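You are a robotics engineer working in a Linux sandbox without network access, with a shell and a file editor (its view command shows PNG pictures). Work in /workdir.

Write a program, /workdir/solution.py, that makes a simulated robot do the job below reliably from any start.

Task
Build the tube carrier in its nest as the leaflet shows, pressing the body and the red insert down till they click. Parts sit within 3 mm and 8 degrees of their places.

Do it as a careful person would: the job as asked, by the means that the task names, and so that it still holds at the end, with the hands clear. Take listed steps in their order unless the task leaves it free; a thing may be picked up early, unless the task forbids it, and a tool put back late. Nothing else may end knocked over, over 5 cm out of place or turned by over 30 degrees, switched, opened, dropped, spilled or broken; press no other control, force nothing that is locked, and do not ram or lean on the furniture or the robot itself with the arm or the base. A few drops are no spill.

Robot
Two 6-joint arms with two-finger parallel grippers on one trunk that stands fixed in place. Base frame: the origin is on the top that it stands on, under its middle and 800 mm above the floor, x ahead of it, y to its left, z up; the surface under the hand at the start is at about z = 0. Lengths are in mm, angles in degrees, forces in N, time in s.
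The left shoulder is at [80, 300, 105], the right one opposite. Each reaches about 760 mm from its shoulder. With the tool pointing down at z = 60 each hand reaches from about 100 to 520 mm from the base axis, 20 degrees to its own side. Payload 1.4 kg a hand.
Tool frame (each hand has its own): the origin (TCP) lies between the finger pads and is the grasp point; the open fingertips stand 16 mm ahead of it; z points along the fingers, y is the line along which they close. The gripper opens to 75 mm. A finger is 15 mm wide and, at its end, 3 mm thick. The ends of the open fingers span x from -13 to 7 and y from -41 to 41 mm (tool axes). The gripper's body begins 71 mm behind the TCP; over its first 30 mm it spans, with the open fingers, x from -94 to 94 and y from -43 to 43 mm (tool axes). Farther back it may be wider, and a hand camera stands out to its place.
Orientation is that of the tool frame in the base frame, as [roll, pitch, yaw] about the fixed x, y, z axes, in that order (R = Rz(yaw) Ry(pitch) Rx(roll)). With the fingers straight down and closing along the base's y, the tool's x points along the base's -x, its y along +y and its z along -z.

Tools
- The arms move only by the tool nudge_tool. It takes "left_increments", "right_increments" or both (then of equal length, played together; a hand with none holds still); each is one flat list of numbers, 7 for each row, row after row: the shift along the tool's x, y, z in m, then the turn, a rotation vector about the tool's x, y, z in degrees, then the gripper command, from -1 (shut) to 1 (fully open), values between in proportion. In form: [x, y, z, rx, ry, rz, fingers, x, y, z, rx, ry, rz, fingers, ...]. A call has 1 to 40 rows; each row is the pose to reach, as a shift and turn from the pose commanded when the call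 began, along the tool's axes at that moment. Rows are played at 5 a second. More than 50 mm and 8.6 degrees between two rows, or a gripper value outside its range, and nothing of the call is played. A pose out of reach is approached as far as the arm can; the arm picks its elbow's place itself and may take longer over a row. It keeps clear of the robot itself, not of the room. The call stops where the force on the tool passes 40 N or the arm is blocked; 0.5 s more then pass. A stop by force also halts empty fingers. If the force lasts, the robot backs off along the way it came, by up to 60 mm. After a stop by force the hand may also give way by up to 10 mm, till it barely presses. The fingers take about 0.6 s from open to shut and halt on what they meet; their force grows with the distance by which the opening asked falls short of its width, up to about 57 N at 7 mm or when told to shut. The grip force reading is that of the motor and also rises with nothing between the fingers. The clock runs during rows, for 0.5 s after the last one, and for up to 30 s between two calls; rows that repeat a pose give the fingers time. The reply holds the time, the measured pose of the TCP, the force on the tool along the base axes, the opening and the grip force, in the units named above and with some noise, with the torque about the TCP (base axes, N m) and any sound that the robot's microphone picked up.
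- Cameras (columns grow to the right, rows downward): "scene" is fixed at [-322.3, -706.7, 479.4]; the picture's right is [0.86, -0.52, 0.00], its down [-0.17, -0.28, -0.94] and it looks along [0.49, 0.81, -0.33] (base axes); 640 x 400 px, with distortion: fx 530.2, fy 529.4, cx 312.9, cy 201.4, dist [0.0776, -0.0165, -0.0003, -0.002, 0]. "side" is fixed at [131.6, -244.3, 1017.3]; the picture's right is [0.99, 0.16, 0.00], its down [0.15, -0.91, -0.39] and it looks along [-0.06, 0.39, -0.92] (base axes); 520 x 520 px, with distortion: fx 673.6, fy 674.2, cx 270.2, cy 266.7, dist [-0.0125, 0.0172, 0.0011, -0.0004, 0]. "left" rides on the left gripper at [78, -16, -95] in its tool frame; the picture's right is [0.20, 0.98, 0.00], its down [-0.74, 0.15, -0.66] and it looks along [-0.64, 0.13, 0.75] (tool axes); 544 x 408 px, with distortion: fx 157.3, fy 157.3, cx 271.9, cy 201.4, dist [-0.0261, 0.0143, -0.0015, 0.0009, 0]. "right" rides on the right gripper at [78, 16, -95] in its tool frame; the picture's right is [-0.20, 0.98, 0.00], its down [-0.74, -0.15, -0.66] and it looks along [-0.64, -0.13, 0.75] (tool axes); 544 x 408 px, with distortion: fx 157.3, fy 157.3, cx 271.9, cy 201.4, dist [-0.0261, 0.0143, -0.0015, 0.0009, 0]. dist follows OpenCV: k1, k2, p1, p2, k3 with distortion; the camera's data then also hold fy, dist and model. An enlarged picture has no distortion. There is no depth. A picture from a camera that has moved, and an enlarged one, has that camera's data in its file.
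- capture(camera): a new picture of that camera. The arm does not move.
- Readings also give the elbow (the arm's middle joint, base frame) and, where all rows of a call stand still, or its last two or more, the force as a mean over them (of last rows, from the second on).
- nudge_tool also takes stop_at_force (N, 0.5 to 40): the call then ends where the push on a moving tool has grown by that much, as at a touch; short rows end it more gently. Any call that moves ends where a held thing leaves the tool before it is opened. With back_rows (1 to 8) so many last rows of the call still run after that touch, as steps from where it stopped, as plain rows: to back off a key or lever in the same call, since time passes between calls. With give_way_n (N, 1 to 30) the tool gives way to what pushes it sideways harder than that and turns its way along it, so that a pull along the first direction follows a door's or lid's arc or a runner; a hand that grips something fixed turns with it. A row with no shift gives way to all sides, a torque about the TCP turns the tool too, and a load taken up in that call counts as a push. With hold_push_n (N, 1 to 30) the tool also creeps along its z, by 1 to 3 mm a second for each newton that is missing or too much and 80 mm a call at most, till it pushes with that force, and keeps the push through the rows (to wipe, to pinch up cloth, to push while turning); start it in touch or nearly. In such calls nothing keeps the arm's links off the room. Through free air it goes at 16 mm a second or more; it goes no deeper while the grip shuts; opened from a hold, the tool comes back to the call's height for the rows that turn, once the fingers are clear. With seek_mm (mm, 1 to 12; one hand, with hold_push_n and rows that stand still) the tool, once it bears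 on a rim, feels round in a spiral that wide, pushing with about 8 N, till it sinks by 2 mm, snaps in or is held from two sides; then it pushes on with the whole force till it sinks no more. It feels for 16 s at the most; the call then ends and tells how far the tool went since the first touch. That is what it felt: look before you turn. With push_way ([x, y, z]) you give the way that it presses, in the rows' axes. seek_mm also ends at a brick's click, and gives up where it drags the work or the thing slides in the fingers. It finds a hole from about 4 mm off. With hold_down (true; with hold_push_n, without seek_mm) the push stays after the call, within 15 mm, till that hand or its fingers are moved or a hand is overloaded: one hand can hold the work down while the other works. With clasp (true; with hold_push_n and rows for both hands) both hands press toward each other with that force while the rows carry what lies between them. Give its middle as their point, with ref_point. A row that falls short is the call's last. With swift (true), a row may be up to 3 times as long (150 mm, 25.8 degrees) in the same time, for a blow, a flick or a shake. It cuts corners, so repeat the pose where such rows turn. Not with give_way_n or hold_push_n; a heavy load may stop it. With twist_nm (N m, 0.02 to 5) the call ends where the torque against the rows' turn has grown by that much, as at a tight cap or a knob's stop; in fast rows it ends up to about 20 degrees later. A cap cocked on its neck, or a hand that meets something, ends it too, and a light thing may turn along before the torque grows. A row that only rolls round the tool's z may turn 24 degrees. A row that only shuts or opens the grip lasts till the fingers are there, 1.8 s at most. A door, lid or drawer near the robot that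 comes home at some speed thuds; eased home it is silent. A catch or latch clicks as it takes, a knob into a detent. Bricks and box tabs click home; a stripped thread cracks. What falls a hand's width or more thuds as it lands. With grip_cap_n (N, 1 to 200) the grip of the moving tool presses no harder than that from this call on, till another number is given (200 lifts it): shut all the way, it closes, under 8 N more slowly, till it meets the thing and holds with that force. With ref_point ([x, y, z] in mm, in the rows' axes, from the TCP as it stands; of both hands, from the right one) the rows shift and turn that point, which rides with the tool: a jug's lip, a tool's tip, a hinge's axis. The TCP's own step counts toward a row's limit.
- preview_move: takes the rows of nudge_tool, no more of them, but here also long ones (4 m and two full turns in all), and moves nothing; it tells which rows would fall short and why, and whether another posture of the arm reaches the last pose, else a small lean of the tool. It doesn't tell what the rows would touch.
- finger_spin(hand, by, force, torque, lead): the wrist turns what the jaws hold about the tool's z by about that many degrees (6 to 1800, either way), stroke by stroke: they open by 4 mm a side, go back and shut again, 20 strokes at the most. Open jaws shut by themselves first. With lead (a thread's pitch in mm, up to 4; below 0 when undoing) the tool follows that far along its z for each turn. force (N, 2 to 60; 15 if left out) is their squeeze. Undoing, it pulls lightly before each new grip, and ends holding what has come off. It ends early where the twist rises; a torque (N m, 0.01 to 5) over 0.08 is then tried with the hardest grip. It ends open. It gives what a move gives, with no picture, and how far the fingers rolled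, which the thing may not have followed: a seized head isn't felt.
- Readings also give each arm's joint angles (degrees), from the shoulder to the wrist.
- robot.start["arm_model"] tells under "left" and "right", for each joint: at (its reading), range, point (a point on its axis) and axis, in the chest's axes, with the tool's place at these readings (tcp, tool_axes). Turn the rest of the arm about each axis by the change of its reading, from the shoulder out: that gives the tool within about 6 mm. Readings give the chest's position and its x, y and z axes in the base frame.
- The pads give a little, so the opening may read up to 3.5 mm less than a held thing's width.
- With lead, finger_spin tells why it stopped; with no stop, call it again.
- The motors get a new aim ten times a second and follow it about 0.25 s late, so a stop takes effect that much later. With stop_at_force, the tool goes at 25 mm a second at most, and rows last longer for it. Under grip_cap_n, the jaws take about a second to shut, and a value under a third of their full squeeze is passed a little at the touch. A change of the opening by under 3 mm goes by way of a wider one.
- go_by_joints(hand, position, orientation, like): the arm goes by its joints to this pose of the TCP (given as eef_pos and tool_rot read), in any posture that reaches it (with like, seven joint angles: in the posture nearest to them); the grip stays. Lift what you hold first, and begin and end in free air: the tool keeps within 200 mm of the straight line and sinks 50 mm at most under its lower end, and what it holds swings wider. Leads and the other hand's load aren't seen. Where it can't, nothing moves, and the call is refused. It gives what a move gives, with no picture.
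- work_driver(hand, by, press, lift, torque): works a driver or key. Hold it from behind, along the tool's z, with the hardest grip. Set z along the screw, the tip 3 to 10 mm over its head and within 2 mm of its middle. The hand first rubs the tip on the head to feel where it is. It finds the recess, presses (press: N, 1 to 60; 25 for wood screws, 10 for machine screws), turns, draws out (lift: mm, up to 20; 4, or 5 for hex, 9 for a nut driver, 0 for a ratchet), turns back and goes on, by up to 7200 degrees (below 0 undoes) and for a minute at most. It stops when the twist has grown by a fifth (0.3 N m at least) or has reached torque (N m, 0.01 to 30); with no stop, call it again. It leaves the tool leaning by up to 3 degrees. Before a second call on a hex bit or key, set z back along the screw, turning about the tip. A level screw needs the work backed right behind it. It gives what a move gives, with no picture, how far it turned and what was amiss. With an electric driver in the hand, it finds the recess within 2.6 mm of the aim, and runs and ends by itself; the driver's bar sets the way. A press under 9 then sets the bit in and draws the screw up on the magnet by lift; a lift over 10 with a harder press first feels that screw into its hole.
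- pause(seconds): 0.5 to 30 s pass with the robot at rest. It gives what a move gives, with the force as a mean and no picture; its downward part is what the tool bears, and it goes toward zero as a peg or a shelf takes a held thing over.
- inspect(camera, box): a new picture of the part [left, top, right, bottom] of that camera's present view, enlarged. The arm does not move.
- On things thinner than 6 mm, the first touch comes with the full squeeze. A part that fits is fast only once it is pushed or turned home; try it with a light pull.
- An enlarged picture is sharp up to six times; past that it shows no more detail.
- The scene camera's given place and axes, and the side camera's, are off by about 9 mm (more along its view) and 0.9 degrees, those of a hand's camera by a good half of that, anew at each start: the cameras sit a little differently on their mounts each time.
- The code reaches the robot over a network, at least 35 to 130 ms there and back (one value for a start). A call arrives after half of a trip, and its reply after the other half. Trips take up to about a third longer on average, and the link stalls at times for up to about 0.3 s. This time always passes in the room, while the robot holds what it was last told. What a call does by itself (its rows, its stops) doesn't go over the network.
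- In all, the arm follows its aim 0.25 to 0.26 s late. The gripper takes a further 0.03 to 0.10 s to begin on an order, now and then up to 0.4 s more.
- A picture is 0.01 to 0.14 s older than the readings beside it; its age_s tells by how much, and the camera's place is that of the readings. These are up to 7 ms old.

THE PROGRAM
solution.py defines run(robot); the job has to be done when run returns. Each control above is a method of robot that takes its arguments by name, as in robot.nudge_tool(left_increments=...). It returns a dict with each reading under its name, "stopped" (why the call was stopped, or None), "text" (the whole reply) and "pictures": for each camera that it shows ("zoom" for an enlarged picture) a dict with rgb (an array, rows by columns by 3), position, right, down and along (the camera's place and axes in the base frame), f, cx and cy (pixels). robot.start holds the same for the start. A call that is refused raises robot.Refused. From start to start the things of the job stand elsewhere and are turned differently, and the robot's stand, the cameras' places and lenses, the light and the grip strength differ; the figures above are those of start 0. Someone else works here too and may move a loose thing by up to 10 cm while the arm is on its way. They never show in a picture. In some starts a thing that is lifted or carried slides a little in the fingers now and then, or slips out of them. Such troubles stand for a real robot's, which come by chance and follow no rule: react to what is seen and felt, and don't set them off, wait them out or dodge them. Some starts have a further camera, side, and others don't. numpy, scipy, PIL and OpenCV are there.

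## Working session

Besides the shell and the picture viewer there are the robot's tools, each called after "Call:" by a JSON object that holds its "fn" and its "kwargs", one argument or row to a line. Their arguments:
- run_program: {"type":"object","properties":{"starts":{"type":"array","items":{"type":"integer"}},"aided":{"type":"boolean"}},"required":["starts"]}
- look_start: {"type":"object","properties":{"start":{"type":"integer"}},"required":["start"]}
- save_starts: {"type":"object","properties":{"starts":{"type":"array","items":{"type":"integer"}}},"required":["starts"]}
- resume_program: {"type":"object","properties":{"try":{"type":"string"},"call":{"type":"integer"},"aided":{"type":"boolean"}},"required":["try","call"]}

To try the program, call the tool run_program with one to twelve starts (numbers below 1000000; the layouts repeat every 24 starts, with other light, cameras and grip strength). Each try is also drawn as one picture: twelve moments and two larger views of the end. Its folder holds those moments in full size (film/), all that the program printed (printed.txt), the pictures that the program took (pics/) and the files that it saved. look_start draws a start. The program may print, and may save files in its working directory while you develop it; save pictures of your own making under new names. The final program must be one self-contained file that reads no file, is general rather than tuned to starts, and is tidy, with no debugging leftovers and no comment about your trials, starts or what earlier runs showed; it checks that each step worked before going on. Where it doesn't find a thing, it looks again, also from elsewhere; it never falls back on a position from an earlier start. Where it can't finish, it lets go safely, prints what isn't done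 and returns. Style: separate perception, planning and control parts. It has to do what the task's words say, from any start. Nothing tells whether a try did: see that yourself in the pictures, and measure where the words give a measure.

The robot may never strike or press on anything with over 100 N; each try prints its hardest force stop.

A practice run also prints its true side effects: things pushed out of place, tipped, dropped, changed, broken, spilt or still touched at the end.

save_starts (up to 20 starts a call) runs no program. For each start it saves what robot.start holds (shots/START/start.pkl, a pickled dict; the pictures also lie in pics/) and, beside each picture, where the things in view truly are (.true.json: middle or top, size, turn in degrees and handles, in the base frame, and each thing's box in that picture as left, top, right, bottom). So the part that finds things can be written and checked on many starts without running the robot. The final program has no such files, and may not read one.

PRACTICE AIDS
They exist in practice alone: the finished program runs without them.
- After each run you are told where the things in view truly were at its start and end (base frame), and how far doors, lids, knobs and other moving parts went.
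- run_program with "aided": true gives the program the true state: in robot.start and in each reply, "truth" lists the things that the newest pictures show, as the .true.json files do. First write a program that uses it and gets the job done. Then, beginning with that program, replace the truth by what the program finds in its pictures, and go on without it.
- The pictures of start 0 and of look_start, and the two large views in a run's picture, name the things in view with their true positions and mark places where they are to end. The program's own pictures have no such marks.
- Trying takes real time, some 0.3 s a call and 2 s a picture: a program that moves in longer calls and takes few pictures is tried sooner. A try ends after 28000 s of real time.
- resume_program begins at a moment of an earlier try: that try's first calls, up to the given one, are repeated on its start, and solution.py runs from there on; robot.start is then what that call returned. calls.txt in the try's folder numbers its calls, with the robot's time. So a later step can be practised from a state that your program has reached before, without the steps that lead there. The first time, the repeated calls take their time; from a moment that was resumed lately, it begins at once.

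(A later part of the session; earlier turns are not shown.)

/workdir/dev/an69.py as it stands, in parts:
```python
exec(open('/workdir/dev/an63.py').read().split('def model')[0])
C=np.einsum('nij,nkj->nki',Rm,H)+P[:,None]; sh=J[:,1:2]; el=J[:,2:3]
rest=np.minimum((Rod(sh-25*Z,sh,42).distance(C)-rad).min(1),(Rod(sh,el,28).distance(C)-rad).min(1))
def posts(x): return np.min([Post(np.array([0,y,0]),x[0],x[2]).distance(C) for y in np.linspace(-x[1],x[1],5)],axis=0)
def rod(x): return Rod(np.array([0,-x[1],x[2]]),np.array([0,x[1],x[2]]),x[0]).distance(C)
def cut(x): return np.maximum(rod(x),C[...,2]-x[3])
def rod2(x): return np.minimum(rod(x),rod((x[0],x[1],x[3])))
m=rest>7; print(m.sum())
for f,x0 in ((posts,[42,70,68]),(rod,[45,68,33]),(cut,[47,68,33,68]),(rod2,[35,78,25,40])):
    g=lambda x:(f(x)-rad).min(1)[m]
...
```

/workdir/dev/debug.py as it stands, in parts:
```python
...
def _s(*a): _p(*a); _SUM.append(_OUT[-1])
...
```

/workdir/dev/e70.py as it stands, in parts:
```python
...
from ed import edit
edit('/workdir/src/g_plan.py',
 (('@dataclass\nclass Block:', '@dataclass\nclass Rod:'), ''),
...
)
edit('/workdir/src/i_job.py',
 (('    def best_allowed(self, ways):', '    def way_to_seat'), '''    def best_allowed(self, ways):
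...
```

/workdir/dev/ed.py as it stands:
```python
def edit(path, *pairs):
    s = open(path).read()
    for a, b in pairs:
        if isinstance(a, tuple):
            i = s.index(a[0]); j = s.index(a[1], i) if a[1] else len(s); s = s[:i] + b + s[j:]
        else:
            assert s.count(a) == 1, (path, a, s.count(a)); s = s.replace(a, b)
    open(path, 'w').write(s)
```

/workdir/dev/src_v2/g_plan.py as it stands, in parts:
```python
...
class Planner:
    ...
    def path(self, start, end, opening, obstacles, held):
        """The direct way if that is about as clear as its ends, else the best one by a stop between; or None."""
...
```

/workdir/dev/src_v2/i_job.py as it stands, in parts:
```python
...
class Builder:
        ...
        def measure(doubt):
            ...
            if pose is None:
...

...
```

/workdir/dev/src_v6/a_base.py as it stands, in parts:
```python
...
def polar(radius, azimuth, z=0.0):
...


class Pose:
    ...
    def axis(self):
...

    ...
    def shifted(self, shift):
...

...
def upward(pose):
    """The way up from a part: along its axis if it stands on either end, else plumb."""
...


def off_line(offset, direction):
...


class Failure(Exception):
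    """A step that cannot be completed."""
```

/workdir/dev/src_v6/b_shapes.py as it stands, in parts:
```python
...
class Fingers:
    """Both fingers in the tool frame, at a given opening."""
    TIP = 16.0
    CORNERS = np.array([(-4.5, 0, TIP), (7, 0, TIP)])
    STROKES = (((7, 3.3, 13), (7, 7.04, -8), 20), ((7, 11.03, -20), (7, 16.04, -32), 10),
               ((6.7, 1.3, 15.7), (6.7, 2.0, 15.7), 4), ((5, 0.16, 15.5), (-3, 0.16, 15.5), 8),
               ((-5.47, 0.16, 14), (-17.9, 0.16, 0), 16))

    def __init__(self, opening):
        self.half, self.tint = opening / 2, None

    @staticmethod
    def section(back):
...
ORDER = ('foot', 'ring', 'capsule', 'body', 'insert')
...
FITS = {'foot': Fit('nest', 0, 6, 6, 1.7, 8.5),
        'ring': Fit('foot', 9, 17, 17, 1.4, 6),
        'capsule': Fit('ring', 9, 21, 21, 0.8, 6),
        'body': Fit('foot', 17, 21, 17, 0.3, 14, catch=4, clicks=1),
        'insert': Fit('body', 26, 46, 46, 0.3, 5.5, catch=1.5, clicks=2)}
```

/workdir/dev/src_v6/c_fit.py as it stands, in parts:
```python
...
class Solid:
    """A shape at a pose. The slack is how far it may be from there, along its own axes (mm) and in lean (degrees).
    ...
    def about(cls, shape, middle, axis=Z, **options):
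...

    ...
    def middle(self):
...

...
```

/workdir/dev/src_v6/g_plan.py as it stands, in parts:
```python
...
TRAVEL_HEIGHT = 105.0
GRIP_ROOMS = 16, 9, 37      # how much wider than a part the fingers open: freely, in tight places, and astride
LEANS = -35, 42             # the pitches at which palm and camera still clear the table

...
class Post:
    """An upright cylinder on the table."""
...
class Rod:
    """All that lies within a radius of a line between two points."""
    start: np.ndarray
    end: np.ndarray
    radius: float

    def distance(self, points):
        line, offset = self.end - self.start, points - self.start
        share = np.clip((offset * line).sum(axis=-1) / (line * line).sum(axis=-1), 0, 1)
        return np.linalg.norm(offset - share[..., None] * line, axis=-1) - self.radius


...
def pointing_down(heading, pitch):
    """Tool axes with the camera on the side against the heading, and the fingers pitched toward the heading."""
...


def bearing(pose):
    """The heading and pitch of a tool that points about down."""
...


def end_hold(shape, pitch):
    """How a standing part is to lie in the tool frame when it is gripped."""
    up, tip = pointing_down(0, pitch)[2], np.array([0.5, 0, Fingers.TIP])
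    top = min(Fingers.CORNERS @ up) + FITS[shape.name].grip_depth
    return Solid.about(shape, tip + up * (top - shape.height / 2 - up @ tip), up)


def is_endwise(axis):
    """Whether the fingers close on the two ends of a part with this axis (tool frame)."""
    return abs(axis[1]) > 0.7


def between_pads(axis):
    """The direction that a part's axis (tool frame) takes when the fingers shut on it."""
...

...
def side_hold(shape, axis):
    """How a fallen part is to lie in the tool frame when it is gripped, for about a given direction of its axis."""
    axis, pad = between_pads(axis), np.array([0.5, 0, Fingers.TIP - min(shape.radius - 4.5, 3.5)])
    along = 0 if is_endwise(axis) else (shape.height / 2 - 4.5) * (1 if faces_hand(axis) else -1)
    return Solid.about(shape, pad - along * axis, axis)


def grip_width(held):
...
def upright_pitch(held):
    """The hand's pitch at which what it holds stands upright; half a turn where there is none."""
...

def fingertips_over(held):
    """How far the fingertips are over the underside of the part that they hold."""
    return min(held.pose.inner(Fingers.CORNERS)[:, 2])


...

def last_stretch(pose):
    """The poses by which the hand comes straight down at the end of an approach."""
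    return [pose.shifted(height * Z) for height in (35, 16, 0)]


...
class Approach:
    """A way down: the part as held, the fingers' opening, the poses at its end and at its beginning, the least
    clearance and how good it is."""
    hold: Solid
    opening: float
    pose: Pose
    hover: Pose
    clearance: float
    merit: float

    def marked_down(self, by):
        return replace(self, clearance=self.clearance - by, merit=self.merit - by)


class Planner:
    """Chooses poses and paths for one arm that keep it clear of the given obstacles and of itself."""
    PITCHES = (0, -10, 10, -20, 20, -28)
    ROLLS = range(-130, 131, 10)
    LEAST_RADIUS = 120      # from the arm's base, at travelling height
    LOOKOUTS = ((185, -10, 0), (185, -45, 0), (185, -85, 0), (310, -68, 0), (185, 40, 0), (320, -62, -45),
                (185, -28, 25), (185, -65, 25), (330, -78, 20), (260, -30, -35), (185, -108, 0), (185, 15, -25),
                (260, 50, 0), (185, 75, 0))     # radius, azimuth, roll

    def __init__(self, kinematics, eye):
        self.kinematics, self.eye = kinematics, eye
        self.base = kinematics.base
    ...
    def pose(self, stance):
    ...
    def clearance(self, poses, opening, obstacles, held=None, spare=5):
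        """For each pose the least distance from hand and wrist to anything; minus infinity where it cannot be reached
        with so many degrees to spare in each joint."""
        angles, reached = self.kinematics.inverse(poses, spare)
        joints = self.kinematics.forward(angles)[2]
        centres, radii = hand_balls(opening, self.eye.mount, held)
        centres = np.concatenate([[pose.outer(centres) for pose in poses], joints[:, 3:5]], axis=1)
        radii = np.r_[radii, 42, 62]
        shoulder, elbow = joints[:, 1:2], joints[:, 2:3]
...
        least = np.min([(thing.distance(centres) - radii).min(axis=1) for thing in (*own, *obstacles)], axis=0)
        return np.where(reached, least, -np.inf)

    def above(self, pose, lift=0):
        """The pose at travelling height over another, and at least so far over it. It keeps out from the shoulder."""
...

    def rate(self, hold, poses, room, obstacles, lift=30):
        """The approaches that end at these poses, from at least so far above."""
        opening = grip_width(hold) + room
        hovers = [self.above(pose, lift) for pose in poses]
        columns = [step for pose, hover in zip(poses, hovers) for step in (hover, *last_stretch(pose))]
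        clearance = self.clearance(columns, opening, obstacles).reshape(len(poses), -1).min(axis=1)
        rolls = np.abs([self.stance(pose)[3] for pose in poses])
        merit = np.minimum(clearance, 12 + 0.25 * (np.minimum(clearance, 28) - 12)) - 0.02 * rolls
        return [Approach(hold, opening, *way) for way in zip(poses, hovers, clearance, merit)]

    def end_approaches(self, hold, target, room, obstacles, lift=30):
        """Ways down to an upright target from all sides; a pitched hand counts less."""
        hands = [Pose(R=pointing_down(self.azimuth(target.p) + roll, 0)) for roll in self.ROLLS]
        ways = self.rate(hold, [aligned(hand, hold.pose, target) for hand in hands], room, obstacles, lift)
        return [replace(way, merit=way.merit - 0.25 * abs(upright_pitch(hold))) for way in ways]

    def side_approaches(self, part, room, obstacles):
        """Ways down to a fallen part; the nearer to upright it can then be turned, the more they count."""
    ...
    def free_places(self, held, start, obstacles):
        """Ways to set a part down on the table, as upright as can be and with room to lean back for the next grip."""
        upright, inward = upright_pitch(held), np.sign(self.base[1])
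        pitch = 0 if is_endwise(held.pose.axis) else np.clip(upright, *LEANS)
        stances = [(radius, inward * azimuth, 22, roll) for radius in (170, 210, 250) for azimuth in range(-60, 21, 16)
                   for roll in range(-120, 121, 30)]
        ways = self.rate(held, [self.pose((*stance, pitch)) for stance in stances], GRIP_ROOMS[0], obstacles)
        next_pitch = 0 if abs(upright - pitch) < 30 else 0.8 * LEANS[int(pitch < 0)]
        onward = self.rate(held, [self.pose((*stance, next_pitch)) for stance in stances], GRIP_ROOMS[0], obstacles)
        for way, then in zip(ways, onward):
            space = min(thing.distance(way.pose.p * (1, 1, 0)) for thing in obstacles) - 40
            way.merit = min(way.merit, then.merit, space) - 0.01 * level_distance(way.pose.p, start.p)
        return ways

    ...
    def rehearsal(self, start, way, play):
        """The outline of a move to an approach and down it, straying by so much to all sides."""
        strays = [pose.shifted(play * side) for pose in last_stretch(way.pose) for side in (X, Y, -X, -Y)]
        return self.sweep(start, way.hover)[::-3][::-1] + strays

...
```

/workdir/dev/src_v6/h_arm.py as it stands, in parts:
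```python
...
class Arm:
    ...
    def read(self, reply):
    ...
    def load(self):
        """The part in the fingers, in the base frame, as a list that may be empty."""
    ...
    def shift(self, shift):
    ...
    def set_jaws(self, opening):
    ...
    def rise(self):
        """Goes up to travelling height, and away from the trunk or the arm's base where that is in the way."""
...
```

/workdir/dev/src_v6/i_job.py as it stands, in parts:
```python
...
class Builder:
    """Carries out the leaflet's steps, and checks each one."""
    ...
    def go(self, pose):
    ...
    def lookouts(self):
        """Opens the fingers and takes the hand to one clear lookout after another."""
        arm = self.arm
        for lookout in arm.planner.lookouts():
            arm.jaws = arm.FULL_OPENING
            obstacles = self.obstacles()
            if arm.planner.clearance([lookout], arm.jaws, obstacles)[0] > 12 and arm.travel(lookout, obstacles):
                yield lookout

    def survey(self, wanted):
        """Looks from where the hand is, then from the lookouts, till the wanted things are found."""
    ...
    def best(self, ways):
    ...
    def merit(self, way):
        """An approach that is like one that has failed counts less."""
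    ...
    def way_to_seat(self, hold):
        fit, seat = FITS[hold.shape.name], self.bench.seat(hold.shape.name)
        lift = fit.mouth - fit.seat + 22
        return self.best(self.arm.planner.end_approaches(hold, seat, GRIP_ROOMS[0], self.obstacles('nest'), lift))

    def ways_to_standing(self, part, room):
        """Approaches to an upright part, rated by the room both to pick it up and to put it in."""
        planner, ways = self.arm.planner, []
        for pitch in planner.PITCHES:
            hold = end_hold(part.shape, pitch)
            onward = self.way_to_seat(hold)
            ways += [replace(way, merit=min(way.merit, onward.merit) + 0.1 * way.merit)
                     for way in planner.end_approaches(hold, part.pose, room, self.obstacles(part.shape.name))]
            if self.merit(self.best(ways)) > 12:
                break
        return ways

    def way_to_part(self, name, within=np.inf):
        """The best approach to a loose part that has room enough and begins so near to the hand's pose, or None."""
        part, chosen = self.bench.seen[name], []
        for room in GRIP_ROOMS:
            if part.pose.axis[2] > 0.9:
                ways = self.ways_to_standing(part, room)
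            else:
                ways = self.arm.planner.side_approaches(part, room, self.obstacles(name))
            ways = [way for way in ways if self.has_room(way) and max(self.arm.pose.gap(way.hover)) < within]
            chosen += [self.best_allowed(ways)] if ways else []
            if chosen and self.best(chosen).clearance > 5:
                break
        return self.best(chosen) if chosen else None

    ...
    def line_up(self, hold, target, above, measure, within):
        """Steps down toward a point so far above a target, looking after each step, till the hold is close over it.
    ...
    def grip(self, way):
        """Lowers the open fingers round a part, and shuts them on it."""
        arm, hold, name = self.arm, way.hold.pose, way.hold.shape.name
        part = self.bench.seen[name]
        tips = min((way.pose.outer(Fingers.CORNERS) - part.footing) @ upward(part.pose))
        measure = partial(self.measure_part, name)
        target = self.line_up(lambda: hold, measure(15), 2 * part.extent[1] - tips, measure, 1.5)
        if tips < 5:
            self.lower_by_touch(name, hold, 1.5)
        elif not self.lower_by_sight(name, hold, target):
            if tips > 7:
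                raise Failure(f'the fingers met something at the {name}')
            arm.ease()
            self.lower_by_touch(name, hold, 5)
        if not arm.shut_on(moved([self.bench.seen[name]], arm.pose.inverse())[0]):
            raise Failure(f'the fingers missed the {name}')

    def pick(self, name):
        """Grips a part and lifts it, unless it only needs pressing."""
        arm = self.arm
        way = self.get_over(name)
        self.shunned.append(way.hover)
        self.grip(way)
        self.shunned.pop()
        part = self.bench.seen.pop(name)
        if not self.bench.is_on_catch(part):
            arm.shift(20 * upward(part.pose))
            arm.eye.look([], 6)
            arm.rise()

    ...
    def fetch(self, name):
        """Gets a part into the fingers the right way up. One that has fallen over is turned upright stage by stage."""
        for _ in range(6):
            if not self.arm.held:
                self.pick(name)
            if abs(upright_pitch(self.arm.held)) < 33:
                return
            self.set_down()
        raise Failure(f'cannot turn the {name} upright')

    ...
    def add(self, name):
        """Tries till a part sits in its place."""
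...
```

```bash
cd /workdir; sed -i 's/^m=rest>7; print(m.sum())/m=(rest>7)\&(D[:,2]<100); print(m.sum())/; s/C\[...,2\]-x\[3\])$/C[...,2]-68)/; s/^for f,x0 in .*/for f,x0 in ((cut,[47,68,33]),):/' dev/an69.py; python dev/an69.py; cat > dev/e71.py <<'EOF'
import sys; sys.path.insert(0,'/workdir/dev')
from ed import edit
edit('/workdir/src/g_plan.py',
("""GRIP_ROOMS = 16, 9, 37      # how much wider than a part the fingers open: freely, in tight places, and astride
""","""FREE, TIGHT, ASTRIDE = 16, 9, 37    # how much wider than a part the fingers open
"""),
("LEANS = -35, 42             # the pitches","LEANS = -35, 42                     # the pitches"),
('''    """All that lies within a radius of a line between two points."""
    start: np.ndarray
    end: np.ndarray
    radius: float
''','''    """All that lies within a radius of a line between two points, up to a height."""
    start: np.ndarray
    end: np.ndarray
    radius: float
    top: float = np.inf
'''),
("        return np.linalg.norm(offset - share[..., None] * line, axis=-1) - self.radius\n",
 "        side = np.linalg.norm(offset - share[..., None] * line, axis=-1) - self.radius\n"
 "        return np.maximum(side, points[..., 2] - self.top)\n"),
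(("def end_hold(shape, pitch):","def is_endwise"),'''def end_hold(shape, pitch, aside=0):
    """How a standing part is to lie in the tool frame when it is gripped, so far off centre on the camera's side."""
    ahead, _, up = pointing_down(0, pitch)
    tip = Fingers.CENTRE - aside * ahead
    top = min(Fingers.CORNERS @ up) + FITS[shape.name].grip_depth
    return Solid.about(shape, tip + up * (top - shape.height / 2 - up @ tip), up)


'''),
("between_pads(axis), np.array([0.5, 0, Fingers.TIP - min(shape.radius - 4.5, 3.5)])","between_pads(axis), Fingers.CENTRE - min(shape.radius - 4.5, 3.5) * Z"),
('''def fingertips_over(held):''','''def is_handy(held):
    """Whether a part is held so that it can be put in: about upright, and by its middle."""
    return abs(upright_pitch(held)) < 33 and off_line(Fingers.CENTRE - held.pose.p, held.pose.axis) < 5.5


def fingertips_over(held):'''),
(("def last_stretch(pose):","    hold: Solid"),'''def last_stretch(pose, slant):
    """The poses by which the hand comes down at the end of an approach. Up to the last it keeps off by the slant."""
    return [pose.shifted(35 * Z + slant), pose.shifted(16 * Z + slant), pose]


@dataclass
class Approach:
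    """A way down: the part as held, the fingers' opening, the pose at its end, how far to the side the hand comes
    down, the pose at its beginning, the least clearance and how good it is."""
'''),
("    pose: Pose\n    hover: Pose\n","    pose: Pose\n    slant: np.ndarray\n    hover: Pose\n"),
("    PITCHES = (0, -10, 10, -20, 20, -28)\n","    PITCHES = (0, -10, 10, -20, 20, -28, 30, 40)\n"),
("""        own = [*(Post(self.base + y * Y, 40, 68) for y in range(-70, 71, 35)),
""","""        own = [Rod(self.base + (0, -66, 44), self.base + (0, 66, 44), 47, top=68),
"""),
(("    def rate(self, hold, poses","        clearance = self.clearance(columns"),'''    def rate(self, hold, poses, room, obstacles, lift=30, aside=0):
        """The approaches that end at these poses, from at least so far above and from so far ahead."""
        opening = grip_width(hold) + room
        slants = [polar(aside, bearing(pose)[0]) for pose in poses]
        hovers = [self.above(pose.shifted(slant), lift) for pose, slant in zip(poses, slants)]
        columns = [step for *way, hover in zip(poses, slants, hovers) for step in (hover, *last_stretch(*way))]
'''),
("zip(poses, hovers, clearance, merit)]","zip(poses, slants, hovers, clearance, merit)]"),
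("    def end_approaches(self, hold, target, room, obstacles, lift=30):","    def end_approaches(self, hold, target, room, obstacles, **options):"),
("room, obstacles, lift)\n        return [replace(way, merit=way.merit - 0.25","room, obstacles, **options)\n        return [replace(way, merit=way.merit - 0.25"),
("for stance in stances], GRIP_ROOMS[0], obstacles)\n        next_pitch","for stance in stances], FREE, obstacles)\n        next_pitch"),
("for stance in stances], GRIP_ROOMS[0], obstacles)\n        for way","for stance in stances], FREE, obstacles)\n        for way"),
("""        strays = [pose.shifted(play * side) for pose in last_stretch(way.pose) for side in (X, Y, -X, -Y)]
""","""        strays = [pose.shifted(play * side) for pose in last_stretch(way.pose, way.slant) for side in (X, Y, -X, -Y)]
"""))
edit('/workdir/src/b_shapes.py',
("    CORNERS = np.array([(-4.5, 0, TIP), (7, 0, TIP)])\n","    CENTRE, CORNERS = np.array([0.5, 0, TIP]), np.array([(-4.5, 0, TIP), (7, 0, TIP)])\n"))
edit('/workdir/src/i_job.py',
("end_approaches(hold, seat, GRIP_ROOMS[0], self.obstacles('nest'), lift))","end_approaches(hold, seat, FREE, self.obstacles('nest'), lift=lift))"),
(("    def ways_to_standing(self","            ways = [way for way in ways if self.has_room"),'''    def ways_to_standing(self, part, room, aside):
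        """Approaches to an upright part, rated by the room both to pick it up and to put it in. Those count least
        after which it has to be set down and gripped anew."""
        planner, obstacles, ways = self.arm.planner, self.obstacles(part.shape.name), []
        for pitch in planner.PITCHES:
            hold = end_hold(part.shape, pitch, aside)
            onward = self.way_to_seat(hold).merit if is_handy(hold) else -10
            ways += [replace(way, merit=min(way.merit, onward) + 0.1 * way.merit)
                     for way in planner.end_approaches(hold, part.pose, room, obstacles, aside=aside)]
            if self.merit(self.best(ways)) > 12:
                break
        return ways

    def ways_to_part(self, part):
        """Sets of approaches to a loose part, each for a tighter spot: in the end a standing one is taken by its near
        side only."""
        standing, obstacles = part.pose.axis[2] > 0.9, self.obstacles(part.shape.name)
        for room in (FREE, TIGHT, ASTRIDE):
            yield self.ways_to_standing(part, room, 0) if standing else (
                self.arm.planner.side_approaches(part, room, obstacles))
        for room in (TIGHT, ASTRIDE) if standing else ():
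            yield self.ways_to_standing(part, room, 5 + 0.3 * part.shape.radius)

    def way_to_part(self, name, within=np.inf):
        """The best approach to a loose part that has room enough and begins so near to the hand's pose, or None."""
        chosen = []
        for ways in self.ways_to_part(self.bench.seen[name]):
'''),
("""        target = self.line_up(lambda: hold, measure(15), 2""","""        lead_in = hold.shifted(-way.slant @ way.pose.R)
        target = self.line_up(lambda: lead_in, measure(15), 2"""),
("            arm.shift(20 * upward(part.pose))\n","            arm.shift(20 * upward(part.pose) + 2 * way.slant)\n"),
("        arm = self.arm\n        self.go(self.best(arm.planner.free_places(","        arm = self.arm\n        arm.rise()\n        self.go(self.best(arm.planner.free_places("),
("""        \"\"\"Gets a part into the fingers the right way up. One that has fallen over is turned upright stage by stage.\"\"\"""",
 """        \"\"\"Gets a part into the fingers fit to be put in. One that has fallen over is turned upright stage by stage.\"\"\""""),
("            if abs(upright_pitch(self.arm.held)) < 33:\n","            if is_handy(self.arm.held):\n"),
("raise Failure(f'cannot turn the {name} upright')","raise Failure(f'cannot get a good hold of the {name}')"),
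)
EOF
python dev/e71.py; grep -n "GRIP_ROOMS" src/*.py; awk 'length>120' src/*.py; grep -n "def shifted" -A3 src/a_base.py
```

```text
724
cut [47.3 68.  43.5] [-9.9 -3.  -0.9 -0.1  0.6 28.  72. ]
    by z [(20, -1.4), (28, -0.4), (50, -0.2), (60, -0.1), (70, 0.3)] by az [(-90, -0.1), (-70, -0.2), (-45, -1.0), (0, 49.4)]
    roll 0-50, pitched [(20, -1.0), (28, -0.5), (50, -0.4), (60, -1.6), (70, 0.0)]
81:    def shifted(self, shift):
82-        return Pose(self.p + shift, self.R)
83-
84-    def toward(self, other, share):
```

```bash
cd /workdir; python - <<'EOF'
import sys; sys.path.insert(0,'/workdir/dev')
from ed import edit
edit('/workdir/src/i_job.py',
(("        standing, obstacles = part.pose.axis[2] > 0.9","    def way_to_part"),'''        if part.pose.axis[2] > 0.9:
            aside = 5 + 0.3 * part.shape.radius
            grips = (FREE, 0), (TIGHT, 0), (ASTRIDE, 0), (TIGHT, aside), (ASTRIDE, aside)
            return (self.ways_to_standing(part, room, aside) for room, aside in grips)
        obstacles = self.obstacles(part.shape.name)
        return (self.arm.planner.side_approaches(part, room, obstacles) for room in (FREE, TIGHT, ASTRIDE))

'''))
EOF
cat > dev/resume_at.py <<'EOF'
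_first = pickle.load(open('/workdir/shots/%s/start.pkl' % 'NNN', 'rb'))
def _run_from(robot):
    now = robot.robot.pause(seconds=0.5)
    robot.start = _first
    b = Builder(robot); b.arm.read(now); b.arm.jaws = 75; b.ATTEMPTS = 5
    b.arm.rise(); b.arm.set_jaws(75)
    b.survey(('nest', *ORDER)); b.add('foot'); _s('foot is in')
run = _run_from
EOF
cat > dev/mkres.sh <<'EOF'
#!/bin/bash
sed "s/NNN/$1/" /workdir/dev/resume_at.py > /workdir/dev/resume_tmp.py; /workdir/dev/mk.sh dev/resume_tmp.py
EOF
chmod +x dev/mkres.sh; dev/mkres.sh 113; grep -m3 -E "!!|== pick foot" runs/052_start110/trace.txt;  grep -m3 -E "!!|== pick foot" runs/052_start113/trace.txt
```

```text
1870 solution.py
== pick foot #14 t10
#31 !! grip: the foot has moved
== pick foot #33 t31
== pick foot #17 t11
#34 !! grip: the foot has moved
== pick foot #36 t32
```

Call:
{"fn": "save_starts", "kwargs": {
  "starts": [110,113]
}}

```text
shots/110: start.pkl, pics/000_scene.true.json, pics/000_right.true.json, pics/000_left.true.json, pics/000_side.true.json
shots/113: start.pkl, pics/000_scene.true.json, pics/000_right.true.json, pics/000_left.true.json, pics/000_side.true.json
```

```bash
cd /workdir; ls; ls dev; wc -l src/*.py; cat dev/mk.sh; cat dev/mkres.sh; cat dev/brief.sh; tail -40 solution.py
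```

```text
__pycache__
dev
pics
runs
shots
solution.py
src
start0
a.png
an1.py
an10.py
an11.py
an12.py
an13.py
an14.py
an15.py
an16.py
an17.py
an18.py
an19.py
an2.py
an20.py
an21.py
an22.py
an23.py
an24.py
an25.py
an26.py
an27.py
an28.py
an29.py
an3.py
an30.py
an31.py
an32.py
an33.py
an34.py
an35.py
an36.py
an37.py
an38.py
an39.py
an4.py
an40.py
an41.py
an42.py
an43.py
an44.py
an45.py
an46.py
an47.py
an48.py
an49.py
an5.py
an50.py
an51.py
an52.py
an53.py
an54.py
an55.py
an56.py
an57.py
an58.py
an59.py
an6.py
an60.py
an61.py
an62.py
an63.py
an64.py
an65.py
an66.py
an67.py
an68.py
an69.py
an7.py
an8.py
an9.py
apex.pkl
b.png
bench.py
bench2.py
bench3.py
brief.sh
c.png
c1.png
c2.png
c3.png
c4.png
c5.png
contact.py
dead.pkl
debug.py
drop.py
e1.py
e10.py
e11.py
e2.py
e3.py
e4.py
e5.py
e6.py
e7.py
e70.py
e71.py
e8.py
e9.py
ed.py
fing.py
fing2.py
fing3.py
fit0.py
geo.py
hooks.py
keep.pkl
kin.py
lib.py
lib0.py
mk.sh
mkres.sh
mounts.pkl
movers.pkl
names.py
o1.txt
o2.txt
obs.pkl
pop.py
probe.py
probe2.pkl
probe2.py
probe3.pkl
probe3.py
probe4.pkl
raw.py
replay.py
resume65.py
resume92.py
resume_at.py
resume_tmp.py
sheet.py
sheet_left_0.png
sheet_left_1.png
sheet_scene_0.png
sheet_scene_1.png
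sheet_side_0.png
sheet_side_1.png
show.py
src_v1
src_v2
src_v3
src_v4
src_v5
src_v6
tr.sh
truths.pkl
wrist.pkl
  105 src/a_base.py
  134 src/b_shapes.py
  289 src/c_fit.py
  138 src/d_detect.py
  249 src/e_eye.py
   47 src/f_kin.py
  296 src/g_plan.py
  144 src/h_arm.py
  359 src/i_job.py
 1761 total
#!/bin/bash
cd /workdir
if [ "$1" = final ]; then cat src/*.py > solution.py; else
 (cat src/*.py; echo; echo "_HOOKS = r'''"; cat dev/hooks.py $1; echo "'''"; cat dev/debug.py) > solution.py; fi
python -m py_compile solution.py && wc -l solution.py
#!/bin/bash
sed "s/NNN/$1/" /workdir/dev/resume_at.py > /workdir/dev/resume_tmp.py; /workdir/dev/mk.sh dev/resume_tmp.py
#!/bin/bash
# brief.sh RUN : ways, failures and falls short only
grep -E "wayc? \[|!!|short|shut|== grip|== set_down|heard|ecognise" $(ls -d /workdir/runs/*$1 | tail -1)/trace.txt | sed -E 's/  +/ /g; s/\[ /[/g' | sed -E "s/ F\[[^]]*\]//; s/\{'[^:]*: .row [0-9]+ \(row [0-9]+: the arm would meet the robot.s body;/BODY/; s/ t[0-9]+ l n[0-9]+//; s/lean\[[^]]*\]//; s/near.*-> //; s/ and 0.0 degrees.*//; s/ p\[[^]]*\]  sup/ sup/" | cut -c1-110
                _p('   #%d t%.0f %s n%d d%s g%.0f %s -> p%s F%s op%.1f %s' % (_N[0], r['time'], side[0], len(rows), rows[-1, :3] * 1000, (rows[-1, 6] + 1) * 37.5,
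                      'feel' if 'stop_at_force' in kw else '', np.array(r[side + '_eef_pos']), np.array(r[side + '_wrist_force']), r[side + '_opening'], extra or ''))
                if extra: _SUM.append('#%d %s' % (_N[0], ' '.join(str(v)[:70] for v in extra.values())))
            elif r.get('heard'): _s('#%d heard' % _N[0], r['heard'])
            if r.get('truth'): _p('      truth', ' '.join('%s%s' % (t['name'].split()[-1], t['centre']) for t in r['truth'] if t['name'].split()[-1] in ORDER))
            return r
        return f
def _name(solid): return getattr(solid.shape, 'name', 'fingers')
_FITS = {}
def _keep(v, ss, os=()):
    _FITS[_N[0]] = (v.pose.p, v.pose.R, [(_name(s), s.pose.p, s.pose.R, s.support) for s in ss], [(o.shape.half * 2, o.pose.p, o.pose.R) for o in os])
def _flush():
    pickle.dump(_FITS, open('fits.pkl', 'wb'))
def _trace(cls, meth, after=None):
    old = getattr(cls, meth)
    def new(self, *a, **kw):
        if after is None: _p('== %s %s #%d t%.0f' % (meth, ' '.join(x for x in a if isinstance(x, str)), _N[0], _T[0]))
        try:
            r = old(self, *a, **kw)
        except Failure as e:
            if not hasattr(e, 'told'): _s('#%d !! %s: %s' % (_N[0], meth, e)); e.told = 1
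            raise
        if after: after(self, r, *a, **kw)
        return r
    setattr(cls, meth, new)
def _sol(s): return '%s p%s lean%s sup %.2f' % (_name(s), s.pose.p, np.degrees(s.pose.axis[:2]), s.support)
exec(_HOOKS)
_run = run
def run(robot):
    t0 = _time.time()
    try:
        _run(_Rec(robot))
    except Exception:
        _s(traceback.format_exc()[-500:])
    finally:
        _flush()
        open('trace.txt', 'w').write('\n'.join(_OUT))
        print('\n'.join(_SUM)[-600:])
        import resource
        print('END calls %d pics %d t %.0f real %.0f cpu %.0f mem %d' % (_N[0], _PICS[0], _T[0], _time.time() - t0, _time.process_time(), resource.getrusage(0).ru_maxrss // 1024))
```

```bash
cd /workdir; cat src/g_plan.py
```

```text
# ======================================================================================================
# Planning: clearance, grips and paths
# ======================================================================================================

TRAVEL_HEIGHT = 105.0
FREE, TIGHT, ASTRIDE = 16, 9, 37    # how much wider than a part the fingers open
LEANS = -35, 42                     # the pitches at which palm and camera still clear the table


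@dataclass
class Post:
    """An upright cylinder on the table."""
    centre: np.ndarray
    radius: float
    top: float

    def distance(self, points):
        side = np.linalg.norm(points[..., :2] - self.centre[:2], axis=-1) - self.radius
        above = points[..., 2] - self.top
        return np.hypot(np.maximum(side, 0), np.maximum(above, 0)) + np.minimum(np.maximum(side, above), 0)


@dataclass
class Rod:
    """All that lies within a radius of a line between two points, up to a height."""
    start: np.ndarray
    end: np.ndarray
    radius: float
    top: float = np.inf

    def distance(self, points):
        line, offset = self.end - self.start, points - self.start
        share = np.clip((offset * line).sum(axis=-1) / (line * line).sum(axis=-1), 0, 1)
        side = np.linalg.norm(offset - share[..., None] * line, axis=-1) - self.radius
        return np.maximum(side, points[..., 2] - self.top)


def obstacles_on(bench, apart=None):
    """The trunk as seen and as the robot itself reckons it, its pole and the room under its head, the leaflet, and the
    things on the table but for the one that the hand is going to."""
    trunk = bench.trunk.pose.p
    solids = [solid for name, solid in bench.seen.items() if name not in (apart, 'nest')] + bench.clutter
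    if apart != 'nest' and 'nest' in bench.seen:
        solids += bench.stack()
    return [Post(trunk, 53, trunk[2] + 68), Post(0 * Z, 53, 52), Post(trunk, 37, trunk[2] + 105),
            Rod(trunk + 100 * Z, trunk + (-190, 0, 550), 24), Rod(trunk + (-45, 0, 400), trunk + (-120, 0, 620), 85),
            *(Post(solid.middle, solid.extent[0], solid.middle[2] + solid.extent[1]) for solid in solids),
            *([bench.leaflet] if bench.leaflet else [])]


def hand_balls(opening, mount, held=None):
    """Centres (tool frame) and radii of balls that make up the hand and what it holds."""
    fingers = Fingers(opening)
    balls = [(*point, 0) for side in (-1, 1) for point in fingers.surface(side)]
    if held:
        balls += [(*held.pose.outer(polar(held.shape.radius, azimuth, z)), 0)
                  for azimuth in range(0, 360, 45) for z in (0, held.shape.height)]
    balls += [(x, y, -86, 18) for x in np.linspace(-80, -7, 5) for y in np.linspace(-29, 29, 4)]
    balls += [(-44, 0, -115, 33), (-44, 0, -145, 33), (*(mount.p + (4, 0, -7)), 21)]
    balls += [(share * mount.p[0], share * mount.p[1], -122, 18) for share in (0, 0.25, 0.5, 0.75)]
    balls = np.array(balls, float)
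    return balls[:, :3], balls[:, 3]


def pointing_down(heading, pitch):
    """Tool axes with the camera on the side against the heading, and the fingers pitched toward the heading."""
    return turn(Z, heading) @ turn(Y, -pitch) @ np.diag([-1.0, 1, -1])


def bearing(pose):
    """The heading and pitch of a tool that points about down."""
    heading = np.degrees(np.arctan2(-pose.R[0, 1], pose.R[1, 1]))
    return heading, np.degrees(np.arctan2(pose.axis @ polar(1, heading), -pose.axis[2]))


def end_hold(shape, pitch, aside=0):
    """How a standing part is to lie in the tool frame when it is gripped, so far off centre on the camera's side."""
    ahead, _, up = pointing_down(0, pitch)
    tip = Fingers.CENTRE - aside * ahead
    top = min(Fingers.CORNERS @ up) + FITS[shape.name].grip_depth
    return Solid.about(shape, tip + up * (top - shape.height / 2 - up @ tip), up)


def is_endwise(axis):
    """Whether the fingers close on the two ends of a part with this axis (tool frame)."""
    return abs(axis[1]) > 0.7


def between_pads(axis):
    """The direction that a part's axis (tool frame) takes when the fingers shut on it."""
    return unit(axis * ((0, 1, 0) if is_endwise(axis) else (1, 0, 1)))


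def faces_hand(axis):
    """Whether it is a part's top end, rather than its underside, that the fingers take."""
    return axis[2] < 0.15


def side_hold(shape, axis):
    """How a fallen part is to lie in the tool frame when it is gripped, for about a given direction of its axis."""
    axis, pad = between_pads(axis), Fingers.CENTRE - min(shape.radius - 4.5, 3.5) * Z
    along = 0 if is_endwise(axis) else (shape.height / 2 - 4.5) * (1 if faces_hand(axis) else -1)
    return Solid.about(shape, pad - along * axis, axis)


def grip_width(held):
    axis = held.pose.axis
    return held.shape.height if is_endwise(axis) else 2 * held.shape.end_radius(faces_hand(axis))


def gripped(part):
    """How a part (tool frame) comes to lie when the fingers shut on it."""
    axis = between_pads(part.pose.axis)
    flipped = part.shape.reversible and axis[2] > 0
    return Solid.about(part.shape, part.middle * (1, 0, 1), -axis if flipped else axis, support=1.0)


def upright_pitch(held):
    """The hand's pitch at which what it holds stands upright; half a turn where there is none."""
    x, _, z = held.pose.axis
    return 180 if is_endwise(held.pose.axis) else np.degrees(np.arctan2(-x, -z))


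def is_handy(held):
    """Whether a part is held so that it can be put in: about upright, and by its middle."""
    return abs(upright_pitch(held)) < 33 and off_line(Fingers.CENTRE - held.pose.p, held.pose.axis) < 5.5


def fingertips_over(held):
    """How far the fingertips are over the underside of the part that they hold."""
    return min(held.pose.inner(Fingers.CORNERS)[:, 2])


def aligned(hand, hold, target):
    """The hand's pose, with the least turn, that puts a hold (tool frame) on a target's point and along its axis."""
    R = lean(hand.R @ hold.axis, target.axis) @ hand.R
    return Pose(target.p - R @ hold.p, R)


def last_stretch(pose, slant):
    """The poses by which the hand comes down at the end of an approach. Up to the last it keeps off by the slant."""
    return [pose.shifted(35 * Z + slant), pose.shifted(16 * Z + slant), pose]


@dataclass
class Approach:
    """A way down: the part as held, the fingers' opening, the pose at its end, how far to the side the hand comes
    down, the pose at its beginning, the least clearance and how good it is."""
    hold: Solid
    opening: float
    pose: Pose
    slant: np.ndarray
    hover: Pose
    clearance: float
    merit: float

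    def marked_down(self, by):
        return replace(self, clearance=self.clearance - by, merit=self.merit - by)


class Planner:
    """Chooses poses and paths for one arm that keep it clear of the given obstacles and of itself."""
    PITCHES = (0, -10, 10, -20, 20, -28, 30, 40)
    ROLLS = range(-130, 131, 10)
    LEAST_RADIUS = 120      # from the arm's base, at travelling height
    LOOKOUTS = ((185, -10, 0), (185, -45, 0), (185, -85, 0), (310, -68, 0), (185, 40, 0), (320, -62, -45),
                (185, -28, 25), (185, -65, 25), (330, -78, 20), (260, -30, -35), (185, -108, 0), (185, 15, -25),
                (260, 50, 0), (185, 75, 0))     # radius, azimuth, roll

    def __init__(self, kinematics, eye):
        self.kinematics, self.eye = kinematics, eye
        self.base = kinematics.base

    def azimuth(self, point):
        return np.degrees(np.arctan2(point[1] - self.base[1], point[0] - self.base[0]))

    def stance(self, pose):
        """A pose as radius and azimuth from the arm's base, height, the wrist's roll and pitch."""
        azimuth, (heading, pitch) = self.azimuth(pose.p), bearing(pose)
        return np.array([np.linalg.norm((pose.p - self.base)[:2]), azimuth, pose.p[2], wrap(heading - azimuth), pitch])

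    def pose(self, stance):
        radius, azimuth, height, roll, pitch = stance
        return Pose(self.base + polar(radius, azimuth, height), pointing_down(azimuth + roll, pitch))

    def lookouts(self):
        """Poses from which the camera sees the table piece by piece."""
        inward = np.sign(self.base[1])
        return [self.pose((radius, inward * azimuth, 125 - 0.1 * (radius - 185), inward * roll, 0))
                for radius, azimuth, roll in self.LOOKOUTS]

    def body(self, angles):
        """This arm at its present angles, as obstacles to the other one."""
        tcp, _, points, _ = (part[0] for part in self.kinematics.forward(angles[None]))
        chain = [self.base, *points[1:], tcp]
        return [Rod(start, end, radius) for start, end, radius in zip(chain, chain[1:], (48, 40, 40, 45, 50, 75))]

    def clearance(self, poses, opening, obstacles, held=None, spare=5):
        """For each pose the least distance from hand and wrist to anything; minus infinity where it cannot be reached
        with so many degrees to spare in each joint."""
        angles, reached = self.kinematics.inverse(poses, spare)
        joints = self.kinematics.forward(angles)[2]
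        centres, radii = hand_balls(opening, self.eye.mount, held)
        centres = np.concatenate([[pose.outer(centres) for pose in poses], joints[:, 3:5]], axis=1)
        radii = np.r_[radii, 42, 62]
        shoulder, elbow = joints[:, 1:2], joints[:, 2:3]
        own = [Rod(self.base + (0, -66, 44), self.base + (0, 66, 44), 47, top=68),
               Rod(shoulder - 25 * Z, shoulder, 42), Rod(shoulder, elbow, 28)]
        least = np.min([(thing.distance(centres) - radii).min(axis=1) for thing in (*own, *obstacles)], axis=0)
        return np.where(reached, least, -np.inf)

    def above(self, pose, lift=0):
        """The pose at travelling height over another, and at least so far over it. It keeps out from the shoulder."""
        outward = (pose.p - self.base) * (1, 1, 0)
        way_out = max(self.LEAST_RADIUS - np.linalg.norm(outward), 0) * unit(outward)
        return pose.shifted(max(TRAVEL_HEIGHT - pose.p[2], lift) * Z + way_out)

    def rate(self, hold, poses, room, obstacles, lift=30, aside=0):
        """The approaches that end at these poses, from at least so far above and from so far ahead."""
        opening = grip_width(hold) + room
        slants = [polar(aside, bearing(pose)[0]) for pose in poses]
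        hovers = [self.above(pose.shifted(slant), lift) for pose, slant in zip(poses, slants)]
        columns = [step for *way, hover in zip(poses, slants, hovers) for step in (hover, *last_stretch(*way))]
        clearance = self.clearance(columns, opening, obstacles).reshape(len(poses), -1).min(axis=1)
        rolls = np.abs([self.stance(pose)[3] for pose in poses])
        merit = np.minimum(clearance, 12 + 0.25 * (np.minimum(clearance, 28) - 12)) - 0.02 * rolls
        return [Approach(hold, opening, *way) for way in zip(poses, slants, hovers, clearance, merit)]

    def end_approaches(self, hold, target, room, obstacles, **options):
        """Ways down to an upright target from all sides; a pitched hand counts less."""
        hands = [Pose(R=pointing_down(self.azimuth(target.p) + roll, 0)) for roll in self.ROLLS]
        ways = self.rate(hold, [aligned(hand, hold.pose, target) for hand in hands], room, obstacles, **options)
        return [replace(way, merit=way.merit - 0.25 * abs(upright_pitch(hold))) for way in ways]

    def side_approaches(self, part, room, obstacles):
        """Ways down to a fallen part; the nearer to upright it can then be turned, the more they count."""
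        ways = []
        for pitch in (LEANS[0], -22, 0, 22, 33, LEANS[1]):
            for roll in self.ROLLS:
                hand = Pose(R=pointing_down(self.azimuth(part.middle) + roll, pitch))
                hold = side_hold(part.shape, part.pose.axis @ hand.R)
                if angle_between(hand.R @ hold.pose.axis, part.pose.axis) < (13 if is_endwise(hold.pose.axis) else 6):
                    way, = self.rate(hold, [aligned(hand, hold.pose, part.pose)], room, obstacles)
                    upright = upright_pitch(gripped(hold))
                    ways.append(replace(way, merit=way.merit - 0.1 * abs(upright - np.clip(upright, *LEANS))))
        return ways

    def free_places(self, held, start, obstacles):
        """Ways to set a part down on the table, as upright as can be and with room to lean back for the next grip."""
        upright, inward = upright_pitch(held), np.sign(self.base[1])
        pitch = 0 if is_endwise(held.pose.axis) else np.clip(upright, *LEANS)
        stances = [(radius, inward * azimuth, 22, roll) for radius in (170, 210, 250) for azimuth in range(-60, 21, 16)
                   for roll in range(-120, 121, 30)]
        ways = self.rate(held, [self.pose((*stance, pitch)) for stance in stances], FREE, obstacles)
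        next_pitch = 0 if abs(upright - pitch) < 30 else 0.8 * LEANS[int(pitch < 0)]
        onward = self.rate(held, [self.pose((*stance, next_pitch)) for stance in stances], FREE, obstacles)
        for way, then in zip(ways, onward):
            space = min(thing.distance(way.pose.p * (1, 1, 0)) for thing in obstacles) - 40
            way.merit = min(way.merit, then.merit, space) - 0.01 * level_distance(way.pose.p, start.p)
        return ways

    def sweep(self, start, end):
        """Poses from one to another that go round the arm's base, in steps that make a row each."""
        a, b = self.stance(start), self.stance(end)
        change = np.abs(b - a)
        length = np.linalg.norm([change[0], np.radians(change[1]) * max(a[0], b[0]), change[2]])
        count = 1 + int(max(length / 30, np.hypot(abs(b[1] + b[3] - a[1] - a[3]), change[4]) / 6))
        tilts = [Pose(R=self.pose(stance).R.T @ pose.R) for stance, pose in ((a, start), (b, end))]
        shares = np.arange(1, count + 1) / count
        return [self.pose(a + share * (b - a)) @ tilts[0].toward(tilts[1], share) for share in shares]

    def rehearsal(self, start, way, play):
        """The outline of a move to an approach and down it, straying by so much to all sides."""
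        strays = [pose.shifted(play * side) for pose in last_stretch(way.pose, way.slant) for side in (X, Y, -X, -Y)]
        return self.sweep(start, way.hover)[::-3][::-1] + strays

    def paths(self, start, end, opening, obstacles, held):
        """The direct way if that is about as clear as its ends, then the best of the ways by a stop between."""
        def least(poses):
            return self.clearance(poses, opening, obstacles, held, spare=0).min()

        ends = [least([pose]) for pose in (start, end)]
        wanted = min([15] + [value - 2 for value in ends if np.isfinite(value)])
        direct, a, b = self.sweep(start, end), self.stance(start), self.stance(end)
        if least(direct) >= wanted:
            yield direct
        stops = [self.pose((radius, azimuth, max(a[2], b[2], TRAVEL_HEIGHT), roll, 0))
                 for radius in (130, 160, 190, 230, 280, 340)
                 for azimuth in (a[1], (a[1] + b[1]) / 2, b[1])
                 for roll in {a[3], b[3], 0}]
        detours = [self.sweep(start, stop) + self.sweep(stop, end) for stop in stops]
        rated = [(least(path), path) for path in (direct, *detours)]
        rated.sort(key=lambda entry: 0.02 * len(entry[1]) - min(entry[0], wanted))
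        yield from (path for clearance, path in rated[:12] if clearance > min(0, wanted))
```

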